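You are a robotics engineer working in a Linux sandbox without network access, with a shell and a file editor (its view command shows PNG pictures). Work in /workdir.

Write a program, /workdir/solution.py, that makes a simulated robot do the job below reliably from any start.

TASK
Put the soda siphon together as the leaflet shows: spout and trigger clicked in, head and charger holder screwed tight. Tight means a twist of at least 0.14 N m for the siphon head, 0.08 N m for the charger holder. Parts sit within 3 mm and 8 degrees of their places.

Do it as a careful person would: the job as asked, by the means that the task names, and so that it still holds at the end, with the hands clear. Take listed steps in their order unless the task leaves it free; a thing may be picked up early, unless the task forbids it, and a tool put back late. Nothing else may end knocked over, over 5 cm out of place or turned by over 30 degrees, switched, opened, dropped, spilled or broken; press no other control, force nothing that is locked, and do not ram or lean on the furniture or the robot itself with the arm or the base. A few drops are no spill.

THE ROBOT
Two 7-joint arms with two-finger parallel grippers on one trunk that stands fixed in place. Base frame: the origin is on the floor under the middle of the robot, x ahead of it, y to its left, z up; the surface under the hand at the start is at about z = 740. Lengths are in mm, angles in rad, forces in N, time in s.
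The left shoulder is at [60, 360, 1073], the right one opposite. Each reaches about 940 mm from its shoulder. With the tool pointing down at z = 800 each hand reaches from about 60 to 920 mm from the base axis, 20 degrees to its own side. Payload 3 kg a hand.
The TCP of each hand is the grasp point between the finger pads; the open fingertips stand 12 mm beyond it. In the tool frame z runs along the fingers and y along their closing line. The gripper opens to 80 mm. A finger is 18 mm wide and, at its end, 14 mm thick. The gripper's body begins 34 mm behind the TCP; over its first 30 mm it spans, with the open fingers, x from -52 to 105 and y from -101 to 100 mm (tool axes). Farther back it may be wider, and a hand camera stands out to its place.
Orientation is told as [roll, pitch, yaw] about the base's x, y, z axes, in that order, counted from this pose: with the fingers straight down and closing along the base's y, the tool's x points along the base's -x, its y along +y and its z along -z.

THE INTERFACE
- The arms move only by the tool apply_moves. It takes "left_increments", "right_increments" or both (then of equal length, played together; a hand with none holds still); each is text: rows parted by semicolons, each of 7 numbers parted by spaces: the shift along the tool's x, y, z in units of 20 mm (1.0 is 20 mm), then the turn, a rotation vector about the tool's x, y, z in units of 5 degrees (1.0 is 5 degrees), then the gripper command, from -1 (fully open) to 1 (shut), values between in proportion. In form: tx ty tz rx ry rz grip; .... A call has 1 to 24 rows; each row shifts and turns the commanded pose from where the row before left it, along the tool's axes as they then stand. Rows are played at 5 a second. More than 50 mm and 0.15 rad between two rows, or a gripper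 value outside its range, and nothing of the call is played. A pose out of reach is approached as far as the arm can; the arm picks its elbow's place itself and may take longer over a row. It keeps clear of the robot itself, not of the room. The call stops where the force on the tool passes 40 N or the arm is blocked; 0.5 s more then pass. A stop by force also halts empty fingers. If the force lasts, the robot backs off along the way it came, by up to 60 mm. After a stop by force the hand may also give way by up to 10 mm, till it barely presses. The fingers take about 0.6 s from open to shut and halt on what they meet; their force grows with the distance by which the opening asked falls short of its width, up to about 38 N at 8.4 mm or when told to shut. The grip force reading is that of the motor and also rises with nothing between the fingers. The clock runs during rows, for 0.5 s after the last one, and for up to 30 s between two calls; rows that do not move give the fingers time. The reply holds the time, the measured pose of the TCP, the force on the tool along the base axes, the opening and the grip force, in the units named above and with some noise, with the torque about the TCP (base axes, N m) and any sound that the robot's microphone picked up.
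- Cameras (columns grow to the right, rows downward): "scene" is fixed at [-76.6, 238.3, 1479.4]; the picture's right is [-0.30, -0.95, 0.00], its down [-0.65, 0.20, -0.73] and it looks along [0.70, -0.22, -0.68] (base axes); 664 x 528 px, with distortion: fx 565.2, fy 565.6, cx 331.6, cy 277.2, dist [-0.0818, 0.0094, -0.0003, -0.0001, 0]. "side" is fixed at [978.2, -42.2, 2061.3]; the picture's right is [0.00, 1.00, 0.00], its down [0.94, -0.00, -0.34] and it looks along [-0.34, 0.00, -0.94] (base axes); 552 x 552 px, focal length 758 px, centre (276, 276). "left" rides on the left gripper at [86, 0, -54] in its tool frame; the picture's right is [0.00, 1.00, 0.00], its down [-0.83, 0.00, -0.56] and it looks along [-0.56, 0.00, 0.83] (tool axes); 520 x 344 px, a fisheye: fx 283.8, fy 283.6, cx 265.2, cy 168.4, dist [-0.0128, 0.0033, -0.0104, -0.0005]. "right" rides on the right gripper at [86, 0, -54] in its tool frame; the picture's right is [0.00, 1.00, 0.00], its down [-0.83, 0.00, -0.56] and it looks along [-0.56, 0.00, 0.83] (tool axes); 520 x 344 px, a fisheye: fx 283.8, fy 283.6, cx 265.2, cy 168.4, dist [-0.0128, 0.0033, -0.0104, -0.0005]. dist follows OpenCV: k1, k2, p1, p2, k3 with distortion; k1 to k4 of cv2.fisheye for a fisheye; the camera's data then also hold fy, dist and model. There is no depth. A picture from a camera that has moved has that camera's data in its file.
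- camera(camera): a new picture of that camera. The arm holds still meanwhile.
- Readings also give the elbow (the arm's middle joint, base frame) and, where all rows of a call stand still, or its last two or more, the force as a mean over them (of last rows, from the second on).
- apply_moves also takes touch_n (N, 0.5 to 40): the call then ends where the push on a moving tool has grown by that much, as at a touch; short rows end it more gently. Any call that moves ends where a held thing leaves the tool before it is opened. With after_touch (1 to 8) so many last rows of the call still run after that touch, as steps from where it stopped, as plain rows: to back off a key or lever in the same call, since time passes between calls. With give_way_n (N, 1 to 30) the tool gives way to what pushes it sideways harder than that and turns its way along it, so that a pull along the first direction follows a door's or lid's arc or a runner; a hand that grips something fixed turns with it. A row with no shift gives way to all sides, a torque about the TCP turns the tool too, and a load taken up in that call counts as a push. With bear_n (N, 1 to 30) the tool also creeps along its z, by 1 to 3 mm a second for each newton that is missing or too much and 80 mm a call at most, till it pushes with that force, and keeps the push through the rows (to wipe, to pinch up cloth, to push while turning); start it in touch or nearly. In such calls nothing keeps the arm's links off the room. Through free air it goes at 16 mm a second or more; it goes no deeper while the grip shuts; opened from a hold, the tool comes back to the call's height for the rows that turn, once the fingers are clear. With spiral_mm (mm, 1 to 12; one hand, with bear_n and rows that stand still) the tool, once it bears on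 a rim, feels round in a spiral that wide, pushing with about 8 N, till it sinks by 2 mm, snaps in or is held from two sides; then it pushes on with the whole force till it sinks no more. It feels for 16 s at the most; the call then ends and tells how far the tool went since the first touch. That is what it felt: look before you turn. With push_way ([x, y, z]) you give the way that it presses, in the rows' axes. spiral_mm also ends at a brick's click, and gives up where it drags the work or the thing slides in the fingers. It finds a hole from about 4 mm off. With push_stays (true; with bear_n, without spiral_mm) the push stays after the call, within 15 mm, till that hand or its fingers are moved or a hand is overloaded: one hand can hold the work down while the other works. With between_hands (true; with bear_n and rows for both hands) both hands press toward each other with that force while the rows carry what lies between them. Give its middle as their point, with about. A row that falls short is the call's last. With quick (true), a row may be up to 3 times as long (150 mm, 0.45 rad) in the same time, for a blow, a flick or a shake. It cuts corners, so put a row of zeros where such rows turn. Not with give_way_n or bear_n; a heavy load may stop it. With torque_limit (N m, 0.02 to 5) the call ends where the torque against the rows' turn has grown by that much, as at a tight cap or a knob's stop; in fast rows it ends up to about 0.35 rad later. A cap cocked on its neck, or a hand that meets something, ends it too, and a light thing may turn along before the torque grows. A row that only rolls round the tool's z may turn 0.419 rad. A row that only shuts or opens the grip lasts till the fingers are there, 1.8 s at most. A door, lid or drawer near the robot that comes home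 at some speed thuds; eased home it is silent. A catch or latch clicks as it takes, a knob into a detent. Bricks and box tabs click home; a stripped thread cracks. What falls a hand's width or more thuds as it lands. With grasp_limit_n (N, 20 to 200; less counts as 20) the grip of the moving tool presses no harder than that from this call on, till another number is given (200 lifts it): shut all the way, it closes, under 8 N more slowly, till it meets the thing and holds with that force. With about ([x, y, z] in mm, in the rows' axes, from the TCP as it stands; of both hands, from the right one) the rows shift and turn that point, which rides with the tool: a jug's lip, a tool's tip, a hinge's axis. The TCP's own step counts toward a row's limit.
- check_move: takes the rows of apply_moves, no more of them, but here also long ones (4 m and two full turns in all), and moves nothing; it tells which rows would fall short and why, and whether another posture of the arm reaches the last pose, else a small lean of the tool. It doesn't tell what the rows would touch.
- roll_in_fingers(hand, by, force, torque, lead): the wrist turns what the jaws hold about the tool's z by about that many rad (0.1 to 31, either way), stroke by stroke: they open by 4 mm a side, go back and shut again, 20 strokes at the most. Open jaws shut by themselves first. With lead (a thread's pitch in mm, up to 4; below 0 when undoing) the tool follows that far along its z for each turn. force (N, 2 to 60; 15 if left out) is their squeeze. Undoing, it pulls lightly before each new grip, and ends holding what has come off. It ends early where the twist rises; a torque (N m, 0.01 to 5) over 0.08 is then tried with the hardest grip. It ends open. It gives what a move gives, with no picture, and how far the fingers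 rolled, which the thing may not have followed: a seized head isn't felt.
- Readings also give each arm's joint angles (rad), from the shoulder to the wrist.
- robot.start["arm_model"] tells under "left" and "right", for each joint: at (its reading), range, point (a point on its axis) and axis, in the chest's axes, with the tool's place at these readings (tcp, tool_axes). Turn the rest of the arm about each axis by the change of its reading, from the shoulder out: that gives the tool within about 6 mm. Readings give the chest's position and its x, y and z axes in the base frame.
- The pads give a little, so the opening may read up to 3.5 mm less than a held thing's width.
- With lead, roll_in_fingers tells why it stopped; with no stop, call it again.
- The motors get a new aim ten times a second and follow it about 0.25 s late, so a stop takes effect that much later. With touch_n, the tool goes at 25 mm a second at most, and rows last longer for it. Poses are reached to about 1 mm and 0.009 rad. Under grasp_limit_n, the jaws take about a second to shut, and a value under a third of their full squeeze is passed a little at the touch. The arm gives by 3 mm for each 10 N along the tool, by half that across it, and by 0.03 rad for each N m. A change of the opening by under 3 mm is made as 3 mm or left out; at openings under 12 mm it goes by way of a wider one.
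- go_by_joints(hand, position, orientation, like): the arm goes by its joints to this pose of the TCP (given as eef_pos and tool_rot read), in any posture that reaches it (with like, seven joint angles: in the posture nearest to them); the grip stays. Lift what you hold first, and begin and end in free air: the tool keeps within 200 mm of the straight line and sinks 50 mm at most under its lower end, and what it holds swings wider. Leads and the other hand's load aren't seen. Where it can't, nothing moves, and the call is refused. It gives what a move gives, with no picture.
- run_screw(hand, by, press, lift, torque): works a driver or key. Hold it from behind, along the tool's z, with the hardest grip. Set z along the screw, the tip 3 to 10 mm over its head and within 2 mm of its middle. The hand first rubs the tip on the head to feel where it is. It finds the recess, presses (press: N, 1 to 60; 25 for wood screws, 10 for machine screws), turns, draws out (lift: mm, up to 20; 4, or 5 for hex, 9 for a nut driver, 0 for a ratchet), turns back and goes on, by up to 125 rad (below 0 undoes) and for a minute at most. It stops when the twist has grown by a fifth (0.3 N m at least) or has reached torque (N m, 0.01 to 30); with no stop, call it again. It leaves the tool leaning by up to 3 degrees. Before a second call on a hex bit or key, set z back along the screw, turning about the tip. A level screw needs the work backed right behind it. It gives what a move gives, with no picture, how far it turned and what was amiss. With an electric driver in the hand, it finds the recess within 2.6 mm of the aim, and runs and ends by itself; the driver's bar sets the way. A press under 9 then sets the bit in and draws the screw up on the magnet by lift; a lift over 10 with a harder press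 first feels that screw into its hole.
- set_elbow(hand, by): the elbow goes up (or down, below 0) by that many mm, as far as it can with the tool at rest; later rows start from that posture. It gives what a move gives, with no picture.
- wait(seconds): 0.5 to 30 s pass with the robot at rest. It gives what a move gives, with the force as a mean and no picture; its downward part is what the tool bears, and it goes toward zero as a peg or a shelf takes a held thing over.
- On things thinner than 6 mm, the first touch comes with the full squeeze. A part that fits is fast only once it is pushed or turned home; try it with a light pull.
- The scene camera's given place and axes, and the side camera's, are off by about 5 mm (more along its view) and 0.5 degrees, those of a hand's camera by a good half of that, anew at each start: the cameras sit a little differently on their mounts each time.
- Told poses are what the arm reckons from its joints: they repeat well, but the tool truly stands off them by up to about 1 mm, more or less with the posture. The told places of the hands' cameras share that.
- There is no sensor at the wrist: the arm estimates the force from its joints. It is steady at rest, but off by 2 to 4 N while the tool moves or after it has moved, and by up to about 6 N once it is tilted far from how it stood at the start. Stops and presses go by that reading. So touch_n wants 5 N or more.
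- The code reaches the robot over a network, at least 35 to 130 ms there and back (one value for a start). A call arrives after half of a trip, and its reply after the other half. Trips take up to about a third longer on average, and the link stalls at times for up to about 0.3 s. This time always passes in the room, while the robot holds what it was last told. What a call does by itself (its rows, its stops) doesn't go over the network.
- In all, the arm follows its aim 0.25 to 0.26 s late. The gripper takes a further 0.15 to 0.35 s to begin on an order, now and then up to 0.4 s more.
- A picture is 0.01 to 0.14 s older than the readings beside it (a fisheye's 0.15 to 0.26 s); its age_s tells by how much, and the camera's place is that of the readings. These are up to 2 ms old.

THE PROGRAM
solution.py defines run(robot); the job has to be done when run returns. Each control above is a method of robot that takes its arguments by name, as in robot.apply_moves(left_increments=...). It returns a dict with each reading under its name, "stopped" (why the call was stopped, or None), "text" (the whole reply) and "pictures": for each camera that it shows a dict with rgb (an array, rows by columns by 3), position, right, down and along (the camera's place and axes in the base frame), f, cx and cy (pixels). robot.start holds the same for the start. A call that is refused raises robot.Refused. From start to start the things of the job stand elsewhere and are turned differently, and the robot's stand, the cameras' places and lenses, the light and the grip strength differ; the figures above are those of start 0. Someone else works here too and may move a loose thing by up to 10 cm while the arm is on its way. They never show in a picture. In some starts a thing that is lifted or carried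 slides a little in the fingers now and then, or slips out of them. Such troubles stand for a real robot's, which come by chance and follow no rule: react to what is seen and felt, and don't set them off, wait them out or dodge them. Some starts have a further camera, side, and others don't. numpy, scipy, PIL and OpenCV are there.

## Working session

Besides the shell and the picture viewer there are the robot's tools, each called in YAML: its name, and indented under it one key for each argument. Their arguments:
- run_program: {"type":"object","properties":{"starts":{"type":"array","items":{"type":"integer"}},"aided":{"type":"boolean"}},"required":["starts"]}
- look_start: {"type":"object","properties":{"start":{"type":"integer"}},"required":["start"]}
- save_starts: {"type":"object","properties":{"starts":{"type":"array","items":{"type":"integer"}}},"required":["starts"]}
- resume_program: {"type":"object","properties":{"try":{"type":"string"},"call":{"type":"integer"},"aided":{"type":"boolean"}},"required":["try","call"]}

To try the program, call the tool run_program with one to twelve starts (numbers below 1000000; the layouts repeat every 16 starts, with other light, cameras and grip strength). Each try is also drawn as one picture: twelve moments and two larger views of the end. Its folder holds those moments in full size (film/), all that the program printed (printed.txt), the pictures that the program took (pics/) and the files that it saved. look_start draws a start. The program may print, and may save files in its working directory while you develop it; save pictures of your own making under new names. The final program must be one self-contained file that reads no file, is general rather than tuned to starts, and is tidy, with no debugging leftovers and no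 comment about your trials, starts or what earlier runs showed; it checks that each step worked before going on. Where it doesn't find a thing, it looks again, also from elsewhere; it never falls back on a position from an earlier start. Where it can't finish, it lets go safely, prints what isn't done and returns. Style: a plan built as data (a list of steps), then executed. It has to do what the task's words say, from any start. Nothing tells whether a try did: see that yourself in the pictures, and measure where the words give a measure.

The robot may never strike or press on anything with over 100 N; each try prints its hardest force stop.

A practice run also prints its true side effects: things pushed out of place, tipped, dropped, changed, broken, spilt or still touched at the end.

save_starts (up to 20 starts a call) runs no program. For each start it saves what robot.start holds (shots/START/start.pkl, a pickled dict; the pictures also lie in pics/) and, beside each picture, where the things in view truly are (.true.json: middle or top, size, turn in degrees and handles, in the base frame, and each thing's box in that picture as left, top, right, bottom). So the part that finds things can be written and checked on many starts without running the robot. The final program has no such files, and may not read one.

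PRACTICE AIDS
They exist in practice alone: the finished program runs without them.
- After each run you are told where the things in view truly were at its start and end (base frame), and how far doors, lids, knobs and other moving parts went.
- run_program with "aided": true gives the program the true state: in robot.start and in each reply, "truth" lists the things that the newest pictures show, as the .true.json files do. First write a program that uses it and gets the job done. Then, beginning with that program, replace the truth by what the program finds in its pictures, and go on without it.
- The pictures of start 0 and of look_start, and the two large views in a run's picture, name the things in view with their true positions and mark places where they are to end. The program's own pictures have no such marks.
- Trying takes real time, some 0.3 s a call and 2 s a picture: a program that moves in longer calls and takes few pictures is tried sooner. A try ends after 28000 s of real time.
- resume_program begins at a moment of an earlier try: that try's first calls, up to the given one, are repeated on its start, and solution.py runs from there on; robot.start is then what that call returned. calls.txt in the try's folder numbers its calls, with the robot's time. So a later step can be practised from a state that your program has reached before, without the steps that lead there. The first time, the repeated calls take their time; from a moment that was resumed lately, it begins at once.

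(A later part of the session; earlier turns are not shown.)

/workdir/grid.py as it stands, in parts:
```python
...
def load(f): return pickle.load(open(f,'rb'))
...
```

```bash
cd /workdir && cat e1.py e2.py t3.py shapes0.py; ls runs; ls runs/013_start4; tail -60 runs/013_start4/calls.txt | cut -c1-200
```

```text
def run(robot):
    b,sc,p=setup4(robot); h='left'; o='right'
    try:
        spins=lambda G:[G@turn(Z,a) for a in range(0,360,15)]
        neck=lambda: carry(sc.places['bottle'],(0,0,185))
        # sleeve
        pick(b,sc,p,h,'sleeve',round_grips(63-5+12),50,grasp_limit_n=20)
        r=bring(b,sc,p,h,spins(sc.places['bottle']@shift(z=180-63+6)),64,'bottle')
        ob=observer(b,sc,p,h,neck(),r.poses[1:],sc.solids(['bottle']))
        g=align(b,sc,p,h,'bottle',shift(z=180),7)
        settle(b,p,h,g[:3,3]-8*Z)
        sink(b,h,63-6-8,5,touch_n=6); b.jaws(h,45); p.loads[h]=None; sink(b,h,-60,40); b.jaws(h,80); b.tag='sleeve done'; b.look(h); leave(p,ob)
        # seal
        pick(b,sc,p,h,'seal',round_grips(4+12),50,grasp_limit_n=20)
        r=bring(b,sc,p,h,spins(sc.places['bottle']@shift(z=177)),10,'bottle')
        ob=observer(b,sc,p,h,neck(),r.poses[1:],sc.solids(['bottle']))
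        g=align(b,sc,p,h,'bottle',shift(z=180),7)
        settle(b,p,h,g[:3,3]+1.5*Z)
        sink(b,h,1.5+3.5,2,touch_n=8); b.look(o); b.jaws(h,45); p.loads[h]=None; sink(b,h,-15,40); b.look(o); b.jaws(h,0); sink(b,h,25,2,touch_n=10); b.rest(h,3)
        sink(b,h,-60,40); b.jaws(h,80); b.tag='seal done'; b.look(h); leave(p,ob)
        # tube
        pick(b,sc,p,h,'tube',round_grips(179),40,spread=(2,2,0.3,1,1,0),grasp_limit_n=200)
        r=bring(b,sc,p,h,spins(sc.places['bottle']@shift(z=180-168.5)),175.5,'bottle')
        ob=observer(b,sc,p,h,neck(),r.poses[1:],sc.solids(['bottle']))
        g=align(b,sc,p,h,'bottle',shift(z=180),7)
        settle(b,p,h,g[:3,3]+2*Z)
        st=sink(b,h,12,3,touch_n=6)
        if st: b.look(o); b.rest(h,3,bear_n=5,spiral_mm=4); b.look(o)
        sink(b,h,170,20,touch_n=12); b.look(o); b.jaws(h,40); p.loads[h]=None; sink(b,h,-60,40); b.jaws(h,80); b.tag='tube done'; b.look(o); leave(p,ob)
        sc.places['tube']=sc.places['bottle']@shift(z=180-168.5)
        # head
        pick(b,sc,p,h,'head',[shift(z=30)@turn(Z,a)@DOWN for a in (90,-90)],70,spread=(2,2,0.3,0,0,3))
        r=bring(b,sc,p,h,spins(sc.places['bottle']@shift(z=170)),30,'bottle')
        ob=observer(b,sc,p,h,neck(),r.poses[1:],sc.solids(['bottle','tube']))
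        g=align(b,sc,p,h,'bottle',shift(z=180),20)
        settle(b,p,h,g[:3,3]+3*Z)
        st=sink(b,h,25,2,touch_n=6); b.look(o)
    finally:
        pickle.dump(b.data,open('data.pkl','wb'))
def run(robot):
    B=pose((417.4,-47.3,740)); H=B@shift(z=165.2)@turn(Z,-49)
    b,sc,p=resume4(robot,{'right':20},bottle=B,head=H,spout=H@SOCKETS['spout'],trigger=H@SOCKETS['trigger']); h='left'; o='right'
    p.parked={'left':True,'right':True}
    for n in ('sleeve','seal','tube'): del sc.places[n]
    spins=lambda G:[G@turn(Z,a) for a in range(0,360,15)]
    try:
        T=sc.places['trigger']@shift(0,1,17+12)@turn(Z,90)@DOWN
        r=p.routes(h,[[raised(T,8),T]],p.rider(0),sc.solids(['head','trigger']))[0]; b.asked[h]=0; p.enter(r); sink(b,h,10,2,touch_n=5)
        for f in (8,14,20,26): r_=b.rest(h,5,bear_n=f)
        print({k:v for k,v in b.readings.items() if 'left' not in k and 'right' not in k and k not in('pictures','truth','arm_model','text')})
        sink(b,h,-70,40); b.jaws(h,80); b.look(h)
        G,C=tilt_grips(52,(0,-15,15,-30,30)); pick2(b,sc,p,h,'charger',G,C,40)
        r=bring2(b,sc,p,h,spins(H@shift(z=56-10)),17,[])
        ob=observer(b,sc,p,h,carry(H,(0,0,60)),r.poses[1:],sc.solids(['head','bottle']))
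        g=align(b,sc,p,h,'head',shift(z=56),7,tspread=(1.5,1.5,0.5,0,0,3))
        settle(b,p,h,g[:3,3]+2*Z,tol=0.5); st=sink(b,h,25,2,touch_n=5); b.look(o); print('depth',(p.held_place(h)-g)[:3,3]); sc.places['charger']=p.held_place(h)
        b.jaws(h,35); p.loads[h]=None; sink(b,h,-50,20); b.tag='charger done'; b.look(o); leave(p,ob)
        G=[shift(z=60)@pose(axes=np.column_stack([-Z,np.cross(X,-Z),X]))@turn(Y,t) for t in (45,35,25)]
        print(sc.places['holder']@G[0])
        pick2(b,sc,p,h,'holder',G,np.array([0,1,2.]),50,spread=(3,3,0.3,0,0,4))
        H=sc.places['head']; top=sc.places['charger'][2,3]+65-H[2,3]
        r=bring2(b,sc,p,h,spins(H@shift(z=48)),top+7-48,['charger'])
        ob=observer(b,sc,p,h,carry(H,(0,0,top-5)),r.poses[1:],sc.solids(['head','bottle','charger']))
        g=align(b,sc,p,h,'head',shift(z=top),7,tspread=(1.5,1.5,0.5,0,0,3))
        settle(b,p,h,g[:3,3]+2*Z,tol=0.6); st=sink(b,h,top-56,8,touch_n=5); settle(b,p,h,carry(sc.places['head'],(0,0,58)),tol=0.4); sink(b,h,20,2,touch_n=5); b.look(o); print('depth',(p.held_place(h)-sc.places['head'])[:3,3])
        P=p.held_place(h); b.jaws(h,50); p.loads[h]=None; p.move(h,[b.tool(h)@shift(z=-50)],15); b.look(o); b.look(h)
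        P=pose(np.r_[sc.places['head'][:2,3],P[2,3]]); sc.places['holder']=P
        T=np.array([P@shift(z=62)@turn(Z,a)@DOWN for a in range(0,360,15)]); J,ok=b.arms[h].solve(T); p.move(o,[ob.poses[1]])
        r=p.routes(h,np.stack([raised(T,40),T],1),p.rider(50),sc.solids(['holder']),np.abs(J[:,6]-1.5)*3)[0]; p.enter(r,2); b.jaws(h,0)
        def tr():
            r=b.call('camera',camera=o); T={t['name']:t for t in r['truth']}
            a,c=T['charger holder'],T['siphon bottle']; print('   T holder',a['centre'],a['yaw'],a['tilt'],a['foot_top_z'],'bottle',c['centre'],c['yaw'],c['tilt'],'rel',(a['yaw']-c['yaw'])%360); return c['yaw']
        tr()
        for k in range(6):
            st=b.play(h,[turn(Z,22.5)]*12,bear_n=18,torque_limit=0.2); tr()
            if st: break
            b.jaws(h,45); b.play(h,[shift(z=-8)@turn(Z,-22.5)]+[turn(Z,-22.5)]*11); b.jaws(h,0)
        for k in range(3): b.play(h,[turn(Z,2)]*3,bear_n=22); tr()
        b.jaws(h,60); sink(b,h,-80,40); b.look(o); b.look(h)
    finally:
        pickle.dump(b.data,open('data.pkl','wb'))

import pickle
def run(robot):
    b=Body(robot); data=[]; seen={}
    def note(tr):
        for t in tr or []: seen[(t['name'],t['yaw'] if t['name']=='leaflet' else 0)]=t
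    note(robot.start['truth'])
    def go(h,T,J=None):
        if J is None:
            J,ok=b.arms[h].solve([T]); J=J[0]
            if not ok[0]: return False
        try: st=b.swing(h,T,J)
        except Trouble as e: print(e); return False
        if st: print('stopped',st)
        return True
    def pic(h,tag):
        b.call('wait',seconds=0.5)
        r=robot.camera(camera=h); note(r.get('truth')); data.append(dict(hand=h,tag=tag,pic=r['pictures'][h],tool=b.tool(h),joints=b.joints(h),opening=b.opening(h),truth=list(seen.values())))
    park={'left':pose([300,520,1250],TOOL_DOWN),'right':pose([300,-520,1250],TOOL_DOWN)}
    T={t['name']:t for t in robot.start['truth']}
    c=np.mean([T[n]['centre'] for n in T if n not in('leaflet',) and 'alfa' not in n],axis=0)
    for h in HANDS:
        go(OTHER[h],park[OTHER[h]])
        base=np.array([min(c[0],560),c[1]*0.5+(60 if h=='left' else -60),1080])
        for d,yaw,tilt in ((0,0,0),(0,-60,-25),(0,-120,-30),(80,180,-30),(0,60,-25),(0,120,-30),(-100,0,-45),(0,-90,5),(0,90,5),(150,180,-34),(-150,180,-34)):
            P=pose(base+[d,0,0])@turn(Z,yaw)@turn(Y,-tilt)@pose(axes=TOOL_DOWN)
            if go(h,P): pic(h,'cal')
    sol=[s for n,s in truth_solids(seen.values())]+[box((-2000,-2000,600),(2000,2000,740))]
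    HB=np.vstack([HAND_BALLS,finger_balls(80)])
    cur=None
    for t in sorted(seen.values(),key=lambda t:t['centre'][1]):
        n=NAMES.get(t['name'])
        if not n: continue
        tgt=np.array(t['centre'],float)+[0,0,{'bottle':60,'tube':70}.get(n,0)]
        h='left' if tgt[1]>-20 else 'right'
        if h!=cur: go(OTHER[h],park[OTHER[h]]); cur=h
        A=b.arms[h]; C=[]
        for dist in ((125,150,180) if n!='block' else (200,240)):
            for el in (88,70,55,40):
                for az in range(0,360,30):
                    al=heading(az)*np.cos(np.radians(el))-Z*np.sin(np.radians(el))
                    C.append((dist,al,camera_at(tgt-al*dist,tgt,heading(az)+Z*0.01)))
        J,ok=A.solve([c[2] for c in C]); good=[]
        for k in np.flatnonzero(ok&(A.margin(J)>0.1)):
            P=np.array([shift(z=u)@C[k][2] for u in (0,40,80,120,160,200)])
            B=np.vstack([carry_balls(P,HB).reshape(-1,4),A.balls(J[k])[0]])
            if min((s.distance(B[:,:3])-B[:,3]).min() for s in sol)>14 and A.solve([shift(z=max(0,1070-P[0][2,3]))@P[0]],J[k])[1][0]: good.append(k)
        chosen=[]
        for i in range(5):
            if not good: break
            k=max(good,key=lambda k:min([angle_between(C[k][1],C[j][1]) for j in chosen]+[45])-C[k][0]*0.2+(-C[k][1][2]*30 if not chosen else 0)); good.remove(k); chosen.append(k)
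            up=shift(z=max(0,1070-C[k][2][2,3]))@C[k][2]
            if go(h,up,A.solve([up],J[k])[0][0]):
                st=b.follow(h,[C[k][2]])
                if st: print(st)
                pic(h,n); b.follow(h,[up])
    pickle.dump(data,open('data.pkl','wb'))
def bottle_shape(p):
    return Shape(3).turned([(0,0),(p['r'],0),(p['r'],p['z1']),(p['r2'],p['z2']),(p['r3'],p['z3']),(p['rn'],p['z4']),(p['rn'],180),(p['rc'],180),(p['rc'],180-p['dc'])])
def sleeve_shape(p):
    return Shape(1.5).turned([(0,0),(p['r'],0),(p['r'],63-p['t']),(p['R'],63-p['t']),(p['R'],63),(p['h'],63),(p['h'],50)])
def seal_shape(p):
    return Shape(1.5).turned([(0,0),(p['R'],0),(p['R'],p['t']),(p['h'],p['t']),(p['h'],0)])
def tube_shape(p):
    return Shape(2).turned([(0,0),(p['r'],0),(p['r'],182-p['t']),(p['R'],182-p['t']),(p['R'],182),(p['h'],182),(p['h'],170)])
def charger_shape(p):
    R=p['R']
    return Shape(1.5).turned([(0,0),(p['r'],0),(p['r'],p['z1']),(R,p['z2'])]+[(R*np.cos(a),65-p['c']+p['c']*np.sin(a)) for a in np.radians([0,18,36,54,72])]+[(0,65)])
def holder_shape(p):
    return Shape(2).turned([(p['h'],10),(p['h'],0),(p['R'],0),(p['R'],p['z1']),(p['r'],p['L']),(0,p['L'])])
def head_shape(p):
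    s=Shape(1.5).turned([(0,0),(p['R0'],0),(p['R'],p['z0']),(p['R'],p['z1']),(p['r2'],p['z2']),(p['rb'],p['z2']+.01),(p['rb'],p['H']),(p['rh'],p['H']),(p['rh']-1.7,p['H']-2)])
    s.block((-p['ws'],24.5,p['zb']),(p['ws'],p['ls'],p['zt'])).slot(np.array([0,p['cs'],p['zt']]),(p['sx'],p['sy']))
    s.block((-p['wt'],-p['lt'],p['zb']),(p['wt'],-24.5,p['zt'])).slot(np.array([0,-p['ct'],p['zt']]),(p['tx'],p['ty']))
    return s
def spout_shape(p):
    s=Shape(1.2).block((-p['w'],-p['d'],0),(p['w'],p['d'],p['h'])).block((-p['tx'],-p['ty'],-p['tl']),(p['tx'],p['ty'],0))
    a=shift(0,p['d'],p['z0'])@turn(X,-90+p['a1']); s.turned([(p['r'],0),(p['r'],p['l1'])],a)
    b=a@shift(z=p['l1'])@turn(X,-p['a2']); s.turned([(p['r'],0),(p['r'],p['l2']),(0,p['l2'])],b)
    return s
def trigger_shape(p):
    s=Shape(1.2).block((-p['w'],-p['d'],0),(p['w'],p['d'],p['h'])).block((-p['tx'],-p['ty'],-p['tl']),(p['tx'],p['ty'],0))
    s.block((-p['lw'],0,-p['lt']),(p['lw'],p['l'],p['lt']),shift(0,p['d'],p['z0'])@turn(X,p['a']))
    return s
def block_shape(p):
    s=Shape(4).block((-80,-70,0),(80,70,8)).block((-80,p['y0'],8),(80,70,40))
    for x,r in ((p['x1'],p['r1']),(p['x2'],p['r2']),(p['x3'],p['r3'])): s.ring(r,40,shift(x,p['yh']))
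    for x,w,d in ((p['xa'],p['wa'],p['da']),(p['xb'],p['wb'],p['db'])): s.block((x-w,p['ys']-d,8),(x+w,p['ys']+d,p['zs']))
    return s
PAR={'bottle':dict(r=45,z1=125,r2=40,z2=143,r3=30,z3=155,rn=19,z4=162,rc=15.5,dc=12),
'sleeve':dict(r=9,t=3,R=15,h=6),'seal':dict(R=15,t=9,h=5.7),'tube':dict(r=4,t=12,R=9,h=2.5),
'charger':dict(r=4,z1=11,z2=20,R=9,c=9),'holder':dict(h=11.5,R=15,z1=70,r=10.5,L=75),
'head':dict(R0=24,z0=34,R=25,z1=37,r2=12,z2=42,rb=11,H=56,rh=6.2,ws=7.8,ls=42.5,zb=20,zt=36,cs=34.5,sx=8.6,sy=8.6,wt=6.3,lt=44.5,ct=34.5,tx=5.6,ty=11.6),
'spout':dict(w=7,d=7,h=14,tx=4,ty=4,tl=11,z0=8,a1=0,r=4,l1=24,a2=45,l2=22),
'trigger':dict(w=8,d=7,h=16,tx=2.5,ty=5.5,tl=11,lw=7,lt=2,l=41,z0=12,a=18),
'block':dict(y0=22,x1=55,r1=5,x2=-3,r2=10,x3=-55,r3=10,yh=45,xa=-42,wa=11,da=11,xb=33,wb=10,db=13,ys=-42,zs=20)}
def SH(n,p=None): return globals()[n+'_shape'](p or PAR[n])
NAMES={'siphon bottle':'bottle','white filler sleeve':'sleeve','orange seal':'seal','dip tube':'tube','soda charger':'charger','siphon head':'head','steel spout':'spout','red trigger':'trigger','charger holder':'holder','drying block':'block'}
def truth_solids(things):
    out=[]
    for t in things:
        c=np.array(t['centre']); s=np.array(t['size'])/2; F=pose(c)@turn(Z,t['yaw']); n=NAMES.get(t['name'],t['name'])
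        if n=='leaflet':
            a=np.degrees(np.arctan2(265,150))
            out+= [(n,box((-210,0,-3),(210,305,3),F@shift(0,-96,-133)@turn(X,a))),(n,box((-210,55,-133),(210,97,133),F))]
        elif t['tilt']>30: out.append((n,cylinder(s.max()+3,-7,15 if n=='holder' else 9,pose(c))))
        elif n=='block': out+=[(n,box((-80,-70,-20),(80,70,0),F)),(n,box((-80,20,-20),(80,70,20),F))]
        elif n=='head': out.append((n,box(-s,s,F)))
        else: out.append((n,cylinder(s[0],-s[2],s[2],F)))
    return out
002_start0
003_start0
004_start0
005_start13
006_start0
006_start12
006_start2
006_start3
007_start11
007_start4
008_start4
009_start4
010_start4
011_start4
012_start4
013_start4
calls.txt
data.pkl
film
film.png
pics
printed.txt
solution.py
393 498.6 s apply_moves
394 499.5 s apply_moves
395 500.9 s apply_moves
396 502.0 s apply_moves
397 504.3 s apply_moves
398 510.1 s go_by_joints
399 511.1 s apply_moves
400 516.1 s go_by_joints
401 517.3 s apply_moves
402 518.3 s wait
403 518.4 s camera
404 519.4 s wait
405 519.5 s camera
406 520.3 s apply_moves
407 521.1 s apply_moves
408 521.8 s apply_moves
409 522.6 s apply_moves
410 523.3 s apply_moves
411 524.4 s wait
412 524.5 s camera
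413 525.5 s wait
414 525.6 s camera
415 526.5 s apply_moves
416 527.2 s apply_moves
417 528.2 s wait
418 528.3 s camera
419 529.4 s wait
420 529.4 s camera
421 530.3 s apply_moves
422 533.0 s apply_moves
423 533.8 s apply_moves
424 535.5 s apply_moves
425 536.6 s wait
426 536.6 s camera
427 537.8 s apply_moves
428 539.1 s apply_moves
429 540.2 s wait
430 540.2 s camera
431 541.3 s wait
432 541.3 s camera
433 542.3 s apply_moves
434 543.3 s apply_moves
435 550.0 s go_by_joints
436 551.2 s apply_moves
437 552.5 s apply_moves
438 552.6 s camera
439 554.4 s apply_moves
440 554.4 s camera
441 555.6 s apply_moves
442 555.6 s camera
443 556.8 s apply_moves
444 556.8 s camera
445 558.0 s apply_moves
446 558.0 s camera
447 560.7 s apply_moves
448 561.9 s apply_moves
449 562.9 s wait
450 563.0 s camera
451 564.0 s wait
452 564.0 s camera
```

View /workdir/start0/pics/000_scene.png

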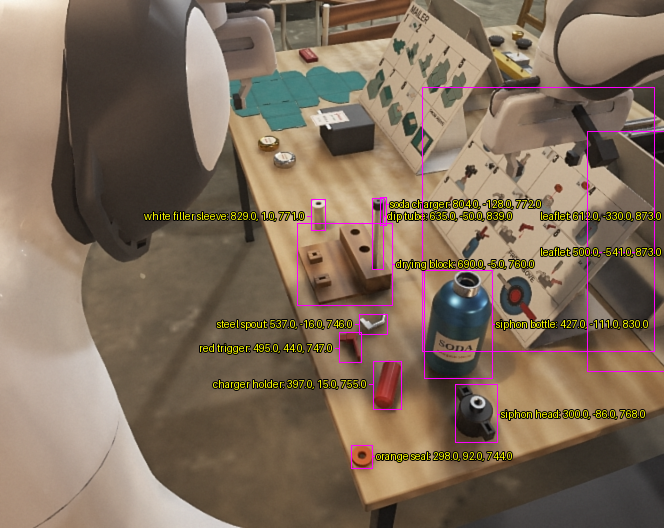

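```bash
cd /workdir && ls shots/0 shots/0/pics && python3 -c "
import cv2,numpy as np,glob
ims=[cv2.imread(glob.glob(f'shots/{i}/pics/*scene.png')[0]) for i in range(16)]
print([i.shape for i in ims])
ims=[cv2.resize(i,(664,528)) for i in ims]
for k in range(3):
    sub=ims[k*6:(k+1)*6]
    while len(sub)<6: sub.append(sub[0]*0)
    cv2.imwrite(f'v/sc_all{k}.png',np.vstack([np.hstack(sub[:3]),np.hstack(sub[3:])]))
"; for i in $(seq 0 15); do ls shots/$i/pics | grep -c side.png; done | tr '\n' ' '
```

```text
shots/0:
pics
start.pkl

shots/0/pics:
000_left.json
000_left.png
000_left.true.json
000_right.json
000_right.png
000_right.true.json
000_scene.json
000_scene.png
000_scene.true.json
000_side.json
000_side.png
000_side.true.json
[(528, 664, 3), (528, 664, 3), (528, 664, 3), (528, 664, 3), (528, 664, 3), (528, 664, 3), (528, 664, 3), (528, 664, 3), (528, 664, 3), (528, 664, 3), (528, 664, 3), (528, 664, 3), (528, 664, 3), (528, 664, 3), (528, 664, 3), (528, 664, 3)]
1 1 1 1 1 1 1 1 1 1 1 1 1 1 1 1 
```

View /workdir/v/sc_all0.png

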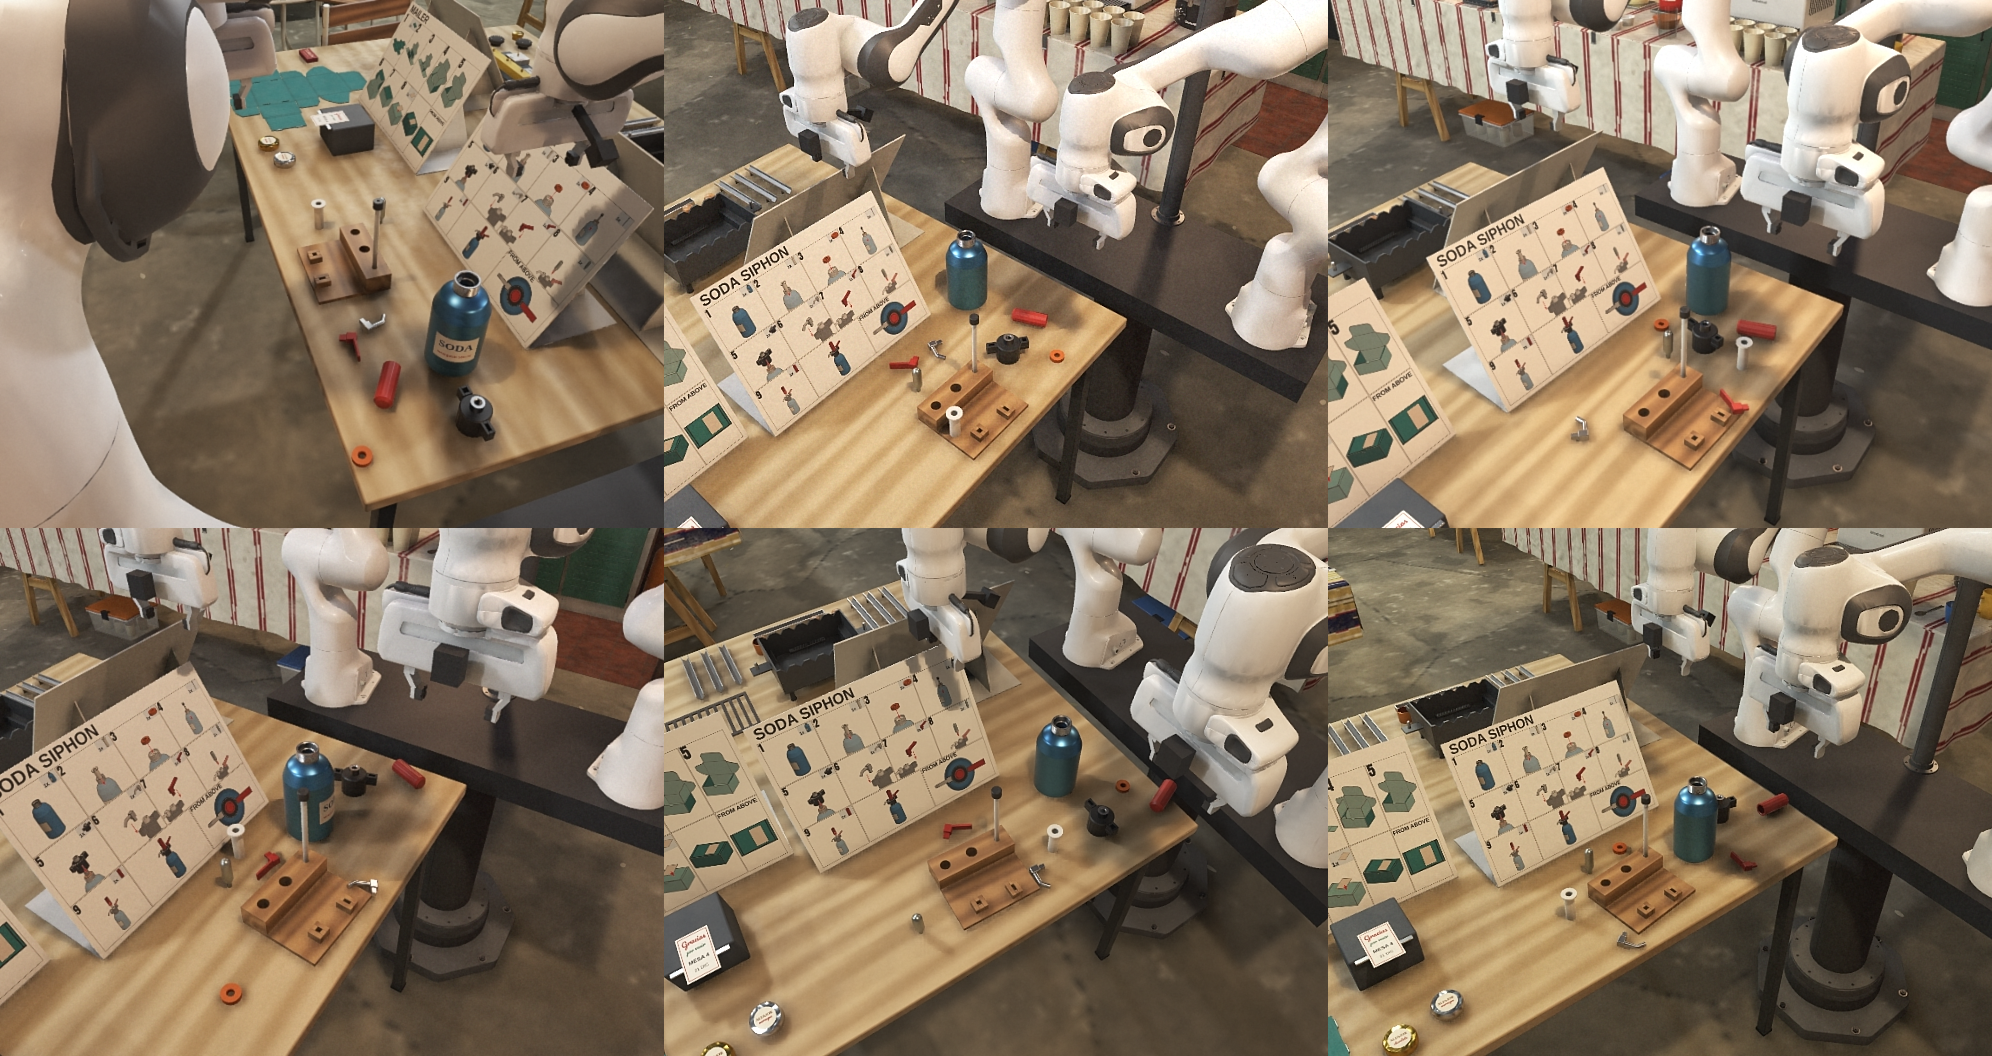

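View /workdir/v/sc_all1.png

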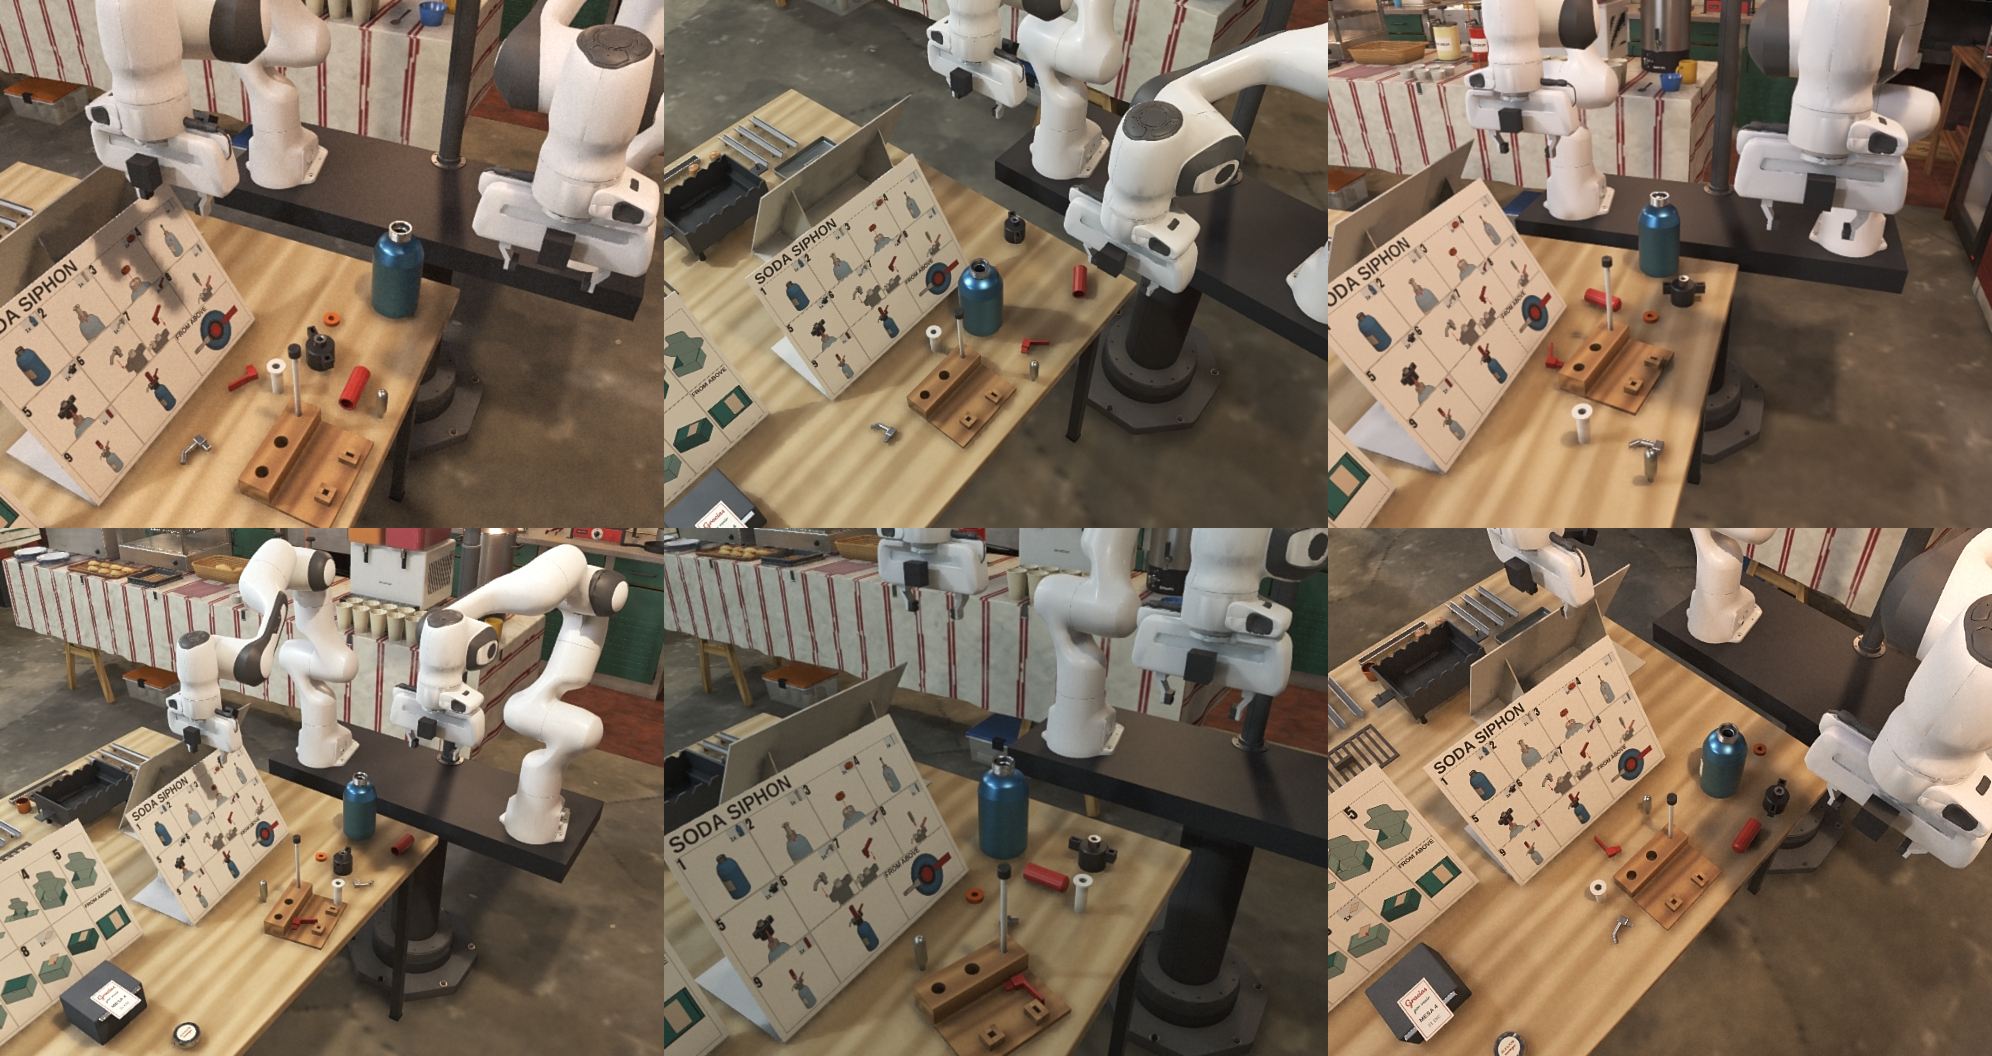

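View /workdir/v/sc_all2.png

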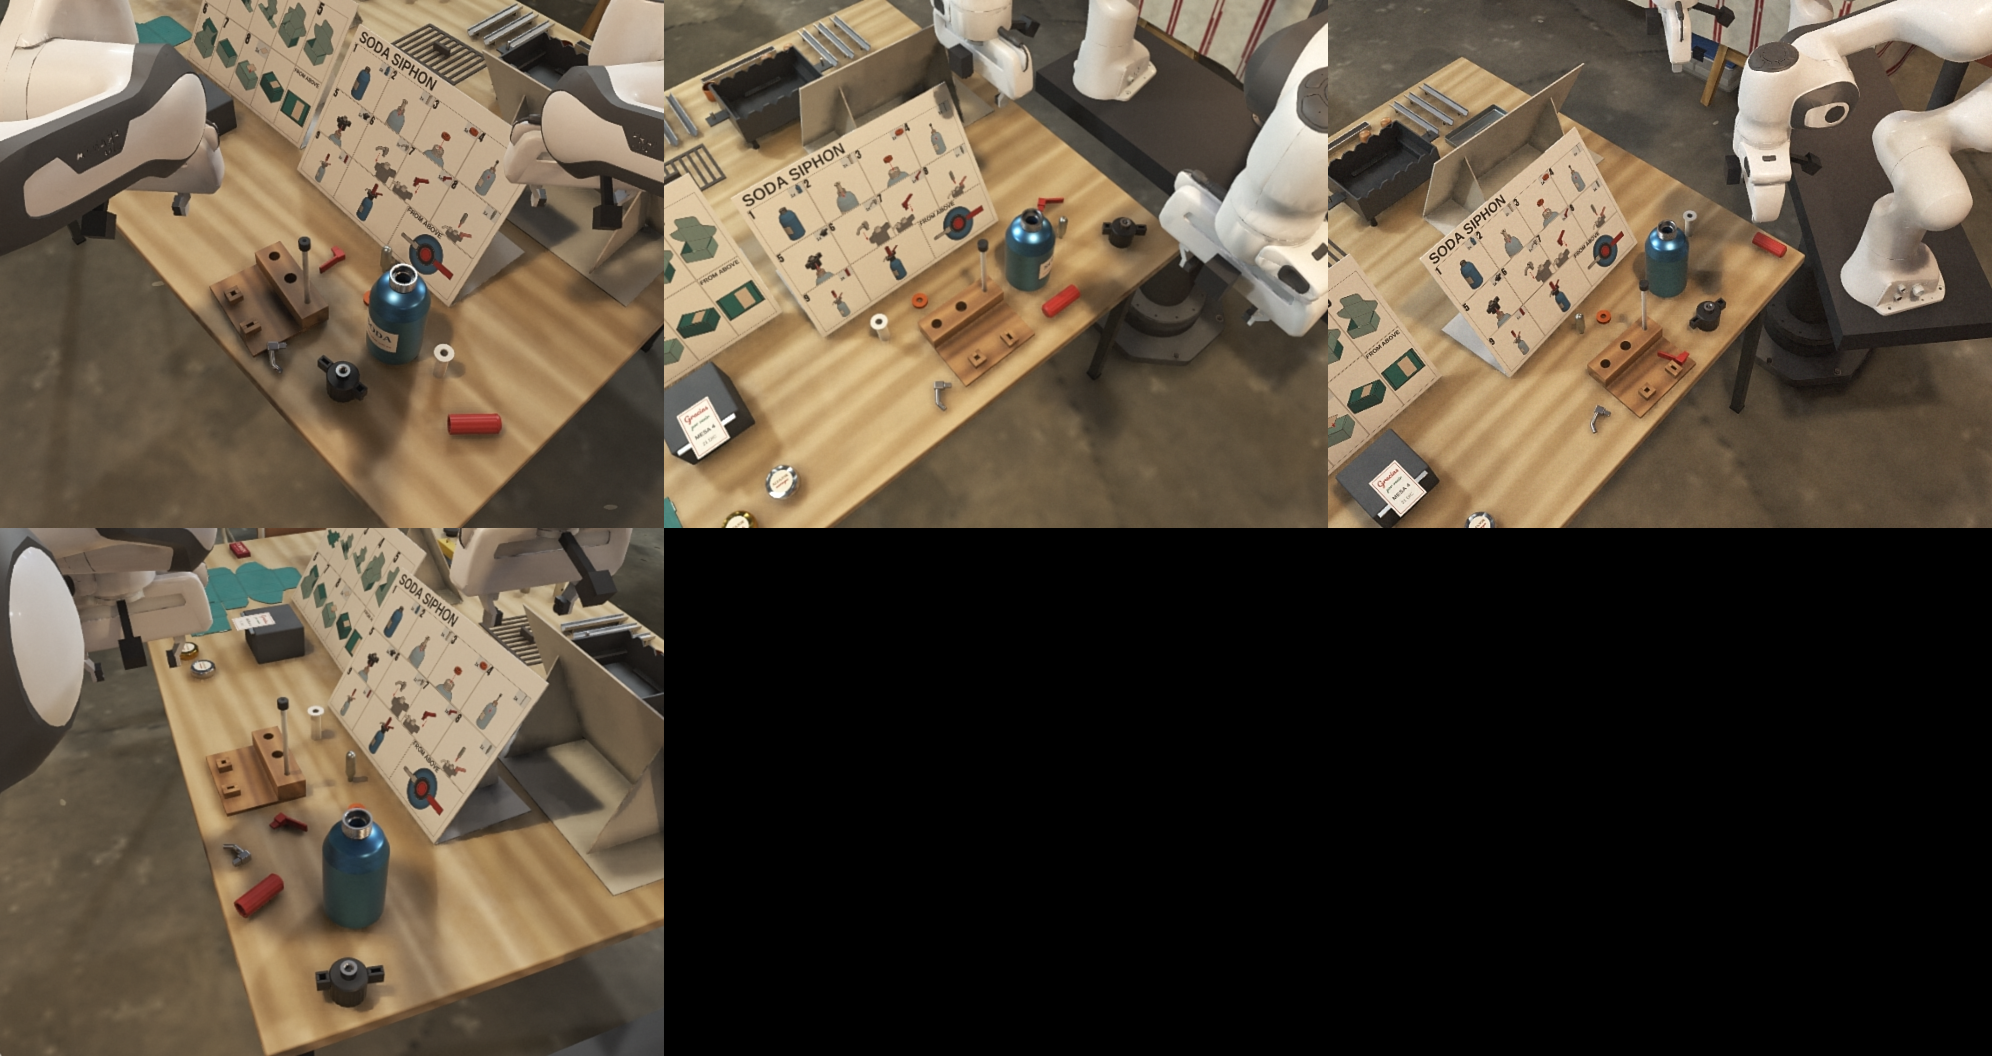

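```bash
cd /workdir && python3 - <<'E'
import json,glob
for i in range(16):
    T={}
    for f in glob.glob(f'shots/{i}/pics/*.true.json'):
        d=json.load(open(f)); d=d if isinstance(d,list) else d.get('things',d)
        for t in d: T[(t['name'],t['yaw'] if t['name']=='leaflet' else 0)]=t
    print(i,' | '.join(f"{k[0].split()[-1][:4]} {int(t['centre'][0])},{int(t['centre'][1])}"+(f" y{t['yaw']:.0f}" if k[0] in('leaflet','drying block') else '') for k,t in sorted(T.items())))
print(t)
E
grep -n "fit holder\|charger done\|T soda" runs/013_start4/printed.txt | head; sed -n 30,75p runs/013_start4/printed.txt | cut -c1-110
```

```text
0 hold 397,15 | tube 635,-50 | bloc 690,-5 y-180 | leaf 612,-330 y-179 | leaf 500,-541 y0 | seal 298,92 | trig 495,44 | bott 427,-111 | head 300,-86 | char 804,-128 | spou 537,-16 | slee 829,1
1 hold 378,-51 | tube 584,-32 | bloc 640,12 y179 | leaf 500,-541 y0 | leaf 708,-328 y179 | seal 424,54 | trig 636,-176 | bott 406,-205 | head 485,-29 | char 668,-107 | spou 568,-143 | slee 703,20
2 hold 478,57 | tube 690,28 | bloc 747,71 y178 | leaf 550,-491 y0 | leaf 699,-271 y177 | seal 565,-111 | trig 668,121 | bott 449,-78 | head 562,-11 | char 632,-47 | spou 867,-62 | slee 573,82
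3 hold 281,-49 | tube 608,-86 | bloc 666,-45 y176 | leaf 500,-591 y0 | leaf 697,-349 y180 | seal 851,-56 | trig 628,-160 | bott 502,-147 | head 364,-129 | char 693,-185 | spou 589,10 | slee 628,-214
4 hold 252,120 | tube 609,35 | bloc 666,78 y178 | leaf 716,-207 y-177 | leaf 500,-441 y0 | seal 299,49 | trig 654,-41 | bott 413,-42 | head 406,98 | char 815,106 | spou 571,134 | slee 516,91
5 hold 275,-101 | tube 633,-113 | bloc 681,-61 y-172 | leaf 695,-352 y-177 | seal 639,-197 | trig 456,-8 | bott 514,-101 | head 398,-156 | char 729,-174 | spou 771,30 | slee 825,-94
6 hold 599,73 | tube 701,24 | bloc 757,68 y179 | leaf 550,-491 y0 | leaf 730,-263 y178 | seal 466,-31 | trig 654,-110 | bott 375,58 | head 559,-10 | char 627,130 | spou 810,-101 | slee 648,-43
7 hold 367,-88 | tube 685,-150 | leaf 695,-391 y179 | seal 461,-259 | trig 561,-65 | bott 574,-195 | head 341,-288 | char 622,-23 | spou 891,-177 | slee 688,-222
8 hold 465,-136 | tube 579,-81 | bloc 641,-46 y170 | leaf 500,-541 y0 | leaf 697,-308 y178 | seal 482,-33 | trig 638,-165 | bott 297,-63 | head 405,17 | char 840,65 | spou 791,43 | slee 796,-50
9 hold 337,106 | tube 654,-1 | bloc 698,54 y-168 | leaf 667,-262 y-175 | leaf 500,-491 y0 | seal 492,-50 | trig 728,70 | bott 337,-31 | head 498,22 | char 707,-65 | spou 517,97 | slee 618,88
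10 hold 558,-172 | tube 759,-133 | leaf 600,-641 y0 | seal 651,-256 | trig 791,-81 | bott 504,-292 | head 466,-133 | char 820,-233 | spou 691,-166 | slee 585,-95
11 hold 521,104 | tube 635,0 | leaf 691,-250 y-180 | leaf 500,-491 y0 | seal 319,-11 | trig 722,-93 | bott 449,-24 | head 415,99 | char 611,-86 | spou 830,53 | slee 809,-21
12 hold 496,-119 | tube 679,142 | bloc 697,211 y-144 | leaf 928,-18 y-137 | leaf 949,-312 y45 | seal 717,37 | trig 795,116 | bott 636,0 | head 550,79 | char 780,18 | spou 589,181 | slee 585,-70
13 hold 583,48 | tube 685,-50 | bloc 740,-5 y180 | leaf 757,-273 y-180 | leaf 550,-541 y0 | seal 784,-126 | trig 437,-139 | bott 583,-45 | head 379,14 | char 474,-67 | spou 862,54 | slee 876,-107
14 hold 271,253 | tube 567,462 | bloc 578,533 y-138 | seal 648,405 | trig 515,512 | bott 510,324 | head 437,434 | char 695,436 | spou 668,637 | slee 445,192
15 hold 511,103 | tube 725,-4 | bloc 779,42 y-179 | leaf 741,-264 y-176 | leaf 550,-491 y0 | seal 634,-96 | trig 637,22 | bott 458,-22 | head 331,32 | char 713,-115 | spou 610,119 | slee 850,-98
{'name': 'leaflet', 'centre': [550.0, -491.0, 873.0], 'size': [420.0, 193.0, 265.0], 'yaw': 0.0, 'tilt': 0, 'foot_top_z': [740.0, 1005.0], 'box': [-27, 30, -20, 42]}
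36:     T soda charger [417.0, -47.0, 1000.0] -14.0 0 [967.0, 1032.0]
40:     T soda charger [417.0, -47.0, 1000.0] -14.0 0 [967.0, 1032.0]
58:     T soda charger [416.0, -45.0, 984.0] -14.0 2 [951.0, 1016.0]
65:     T soda charger [416.0, -46.0, 983.0] -14.0 0 [951.0, 1016.0]
80:     T soda charger [416.0, -46.0, 983.0] -14.0 0 [951.0, 1016.0]
84:fit holder 0.07 [ 0.57  1.11 -0.01]
97:     T soda charger [416.0, -46.0, 983.0] -14.0 0 [951.0, 1016.0]
101:     T soda charger [416.0, -46.0, 983.0] -14.0 0 [951.0, 1016.0]
117:     T soda charger [416.0, -46.0, 983.0] -14.0 0 [951.0, 1016.0]
121:     T soda charger [416.0, -46.0, 983.0] -14.0 0 [951.0, 1016.0]
22 461 apply  l p [ 814.9  107.2 1126.2] r [  0.2 -15.1   0. ] F [2.6, -1.2, -1.7] M [0.03, 0.13, 0.02] op 17.
23 464 go_by  l p [ 417.7  -48.5 1128.1] r [ -0.1 -15.  -49. ] F [0.4, 0.0, 0.0] M [0.03, -0.01, -0.03] op 17.
24 465 apply  l p [ 417.5  -47.6 1019.6] r [ -0.1 -15.1 -49. ] F [0.5, 0.3, -0.7] M [0.0, 0.08, 0.13] op 17.3 
observer 22 0.86 [ 491.86  -90.29 1025.25] 6.794638872527197
25 469 go_by  r p [ 543.6 -120.2 1112.4] r [ -0.1 -43.6 150.1] F [2.3, 0.5, 3.2] M [-0.47, -0.03, 0.19] op 20.
26 471 apply  r p [ 491.2  -89.7 1025. ] r [  0.1 -44.  149.8] F [1.6, -0.1, 3.0] M [-0.2, -0.09, 0.05] op 20.
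     T soda charger [417.0, -47.0, 1000.0] -14.0 0 [967.0, 1032.0]
     T siphon head [415.0, -48.0, 933.0] 133.0 0 [905.0, 961.0]
     T steel spout [455.0, -11.0, 950.0] 133.0 0 [935.0, 965.0]
     T red trigger [377.0, -83.0, 954.0] 133.0 0 [935.0, 974.0]
     T soda charger [417.0, -47.0, 1000.0] -14.0 0 [967.0, 1032.0]
     T siphon head [415.0, -48.0, 933.0] 133.0 0 [905.0, 961.0]
     T steel spout [455.0, -11.0, 950.0] 133.0 0 [935.0, 965.0]
     T red trigger [377.0, -83.0, 954.0] 133.0 0 [935.0, 974.0]
held 0.71 200 [-1.76  0.05  0.31] [-0.1   1.9   0.03] target 0.52 [-0.91  1.01  0.13] [0.   0.   1.69]
err [-0.83  0.71  0.65] [ 0.03 -1.87  0.  ]
31 474 apply  l p [ 416.   -45.3 1019.7] r [  0.4 -16.8 -49.2] F [-1.1, 0.8, -1.1] M [-0.09, -0.14, 0.07] op 1
   settle [-1.02  0.03 -4.58]
32 475 apply  l p [ 414.3  -45.5 1015.5] r [  0.4 -16.8 -49.1] F [-0.6, -0.2, -1.4] M [0.02, -0.19, 0.01] op 1
   settle [ 0.68  0.23 -0.38]
33 476 apply  l p [ 414.7  -44.7 1015.1] r [  0.4 -16.8 -49.1] F [-1.1, 0.0, -2.0] M [-0.15, -0.15, 0.03] op 1
   settle [ 0.28 -0.57  0.02]
34 476 apply  l p [ 415.9  -45.2 1015.2] r [  0.4 -16.8 -49.1] F [0.0, -1.1, -0.8] M [0.1, -0.04, 0.07] op 17.
   settle [-0.92 -0.07 -0.08]
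35 477 apply  l p [ 414.3  -45.4 1015.1] r [  0.4 -16.8 -49.1] F [-1.2, 0.6, 0.6] M [-0.01, -0.19, 0.05] op 17
   settle [0.68 0.13 0.02]
36 478 apply  l p [ 415.5  -45.3 1015. ] r [  0.4 -16.8 -49.1] F [-1.3, 1.3, -0.7] M [-0.18, -0.21, -0.01] op 
37 480 apply {'touch_n': 5} l p [ 414.8  -45.3 1003.1] r [  0.4 -16.8 -49.1] F [0.1, 0.1, -1.1] M [-0.04, -0.0
     T soda charger [416.0, -45.0, 984.0] -14.0 2 [951.0, 1016.0]
     T siphon head [415.0, -48.0, 933.0] 133.0 0 [905.0, 961.0]
     T steel spout [455.0, -11.0, 950.0] 133.0 0 [935.0, 965.0]
     T red trigger [377.0, -83.0, 954.0] 133.0 0 [935.0, 974.0]
depth [ -0.18  -0.03 -10.02]
40 482 apply  l p [ 414.9  -45.2 1003.1] r [ -0.1 -16.9 -49. ] F [-0.2, 1.3, -2.5] M [-0.19, -0.14, 0.04] op 3
41 484 apply  l p [ 414.9  -45.4 1052.8] r [ -0.1 -16.9 -49. ] F [0.6, 1.6, -0.5] M [-0.15, 0.12, -0.12] op 35
     T soda charger [416.0, -46.0, 983.0] -14.0 0 [951.0, 1016.0]
     T siphon head [415.0, -48.0, 933.0] 133.0 0 [905.0, 961.0]
     T steel spout [455.0, -11.0, 950.0] 133.0 0 [935.0, 965.0]
     T red trigger [377.0, -83.0, 954.0] 133.0 0 [935.0, 974.0]
44 486 apply  r p [ 543.6 -120.6 1025.2] r [  0.  -43.8 150.1] F [2.1, 2.8, 3.2] M [-0.38, -0.02, 0.2] op 20.3
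45 487 apply  r p [ 543.6 -120.2 1113.4] r [  0.  -43.6 150. ] F [2.3, 1.1, 2.7] M [-0.33, 0.01, 0.3] op 20.3 
46 490 go_by  r p [ 299.6 -520.  1253.8] r [0.2 0.  0.1] F [1.7, 2.3, 0.2] M [-0.26, 0.09, -0.04] op 20.3 0.1 
[[ -0.65  -0.37  -0.66 273.44]
 [ -0.26   0.93  -0.27 128.58]
 [  0.71  -0.    -0.7  755.24]
 [  0.     0.     0.     1.  ]]
```

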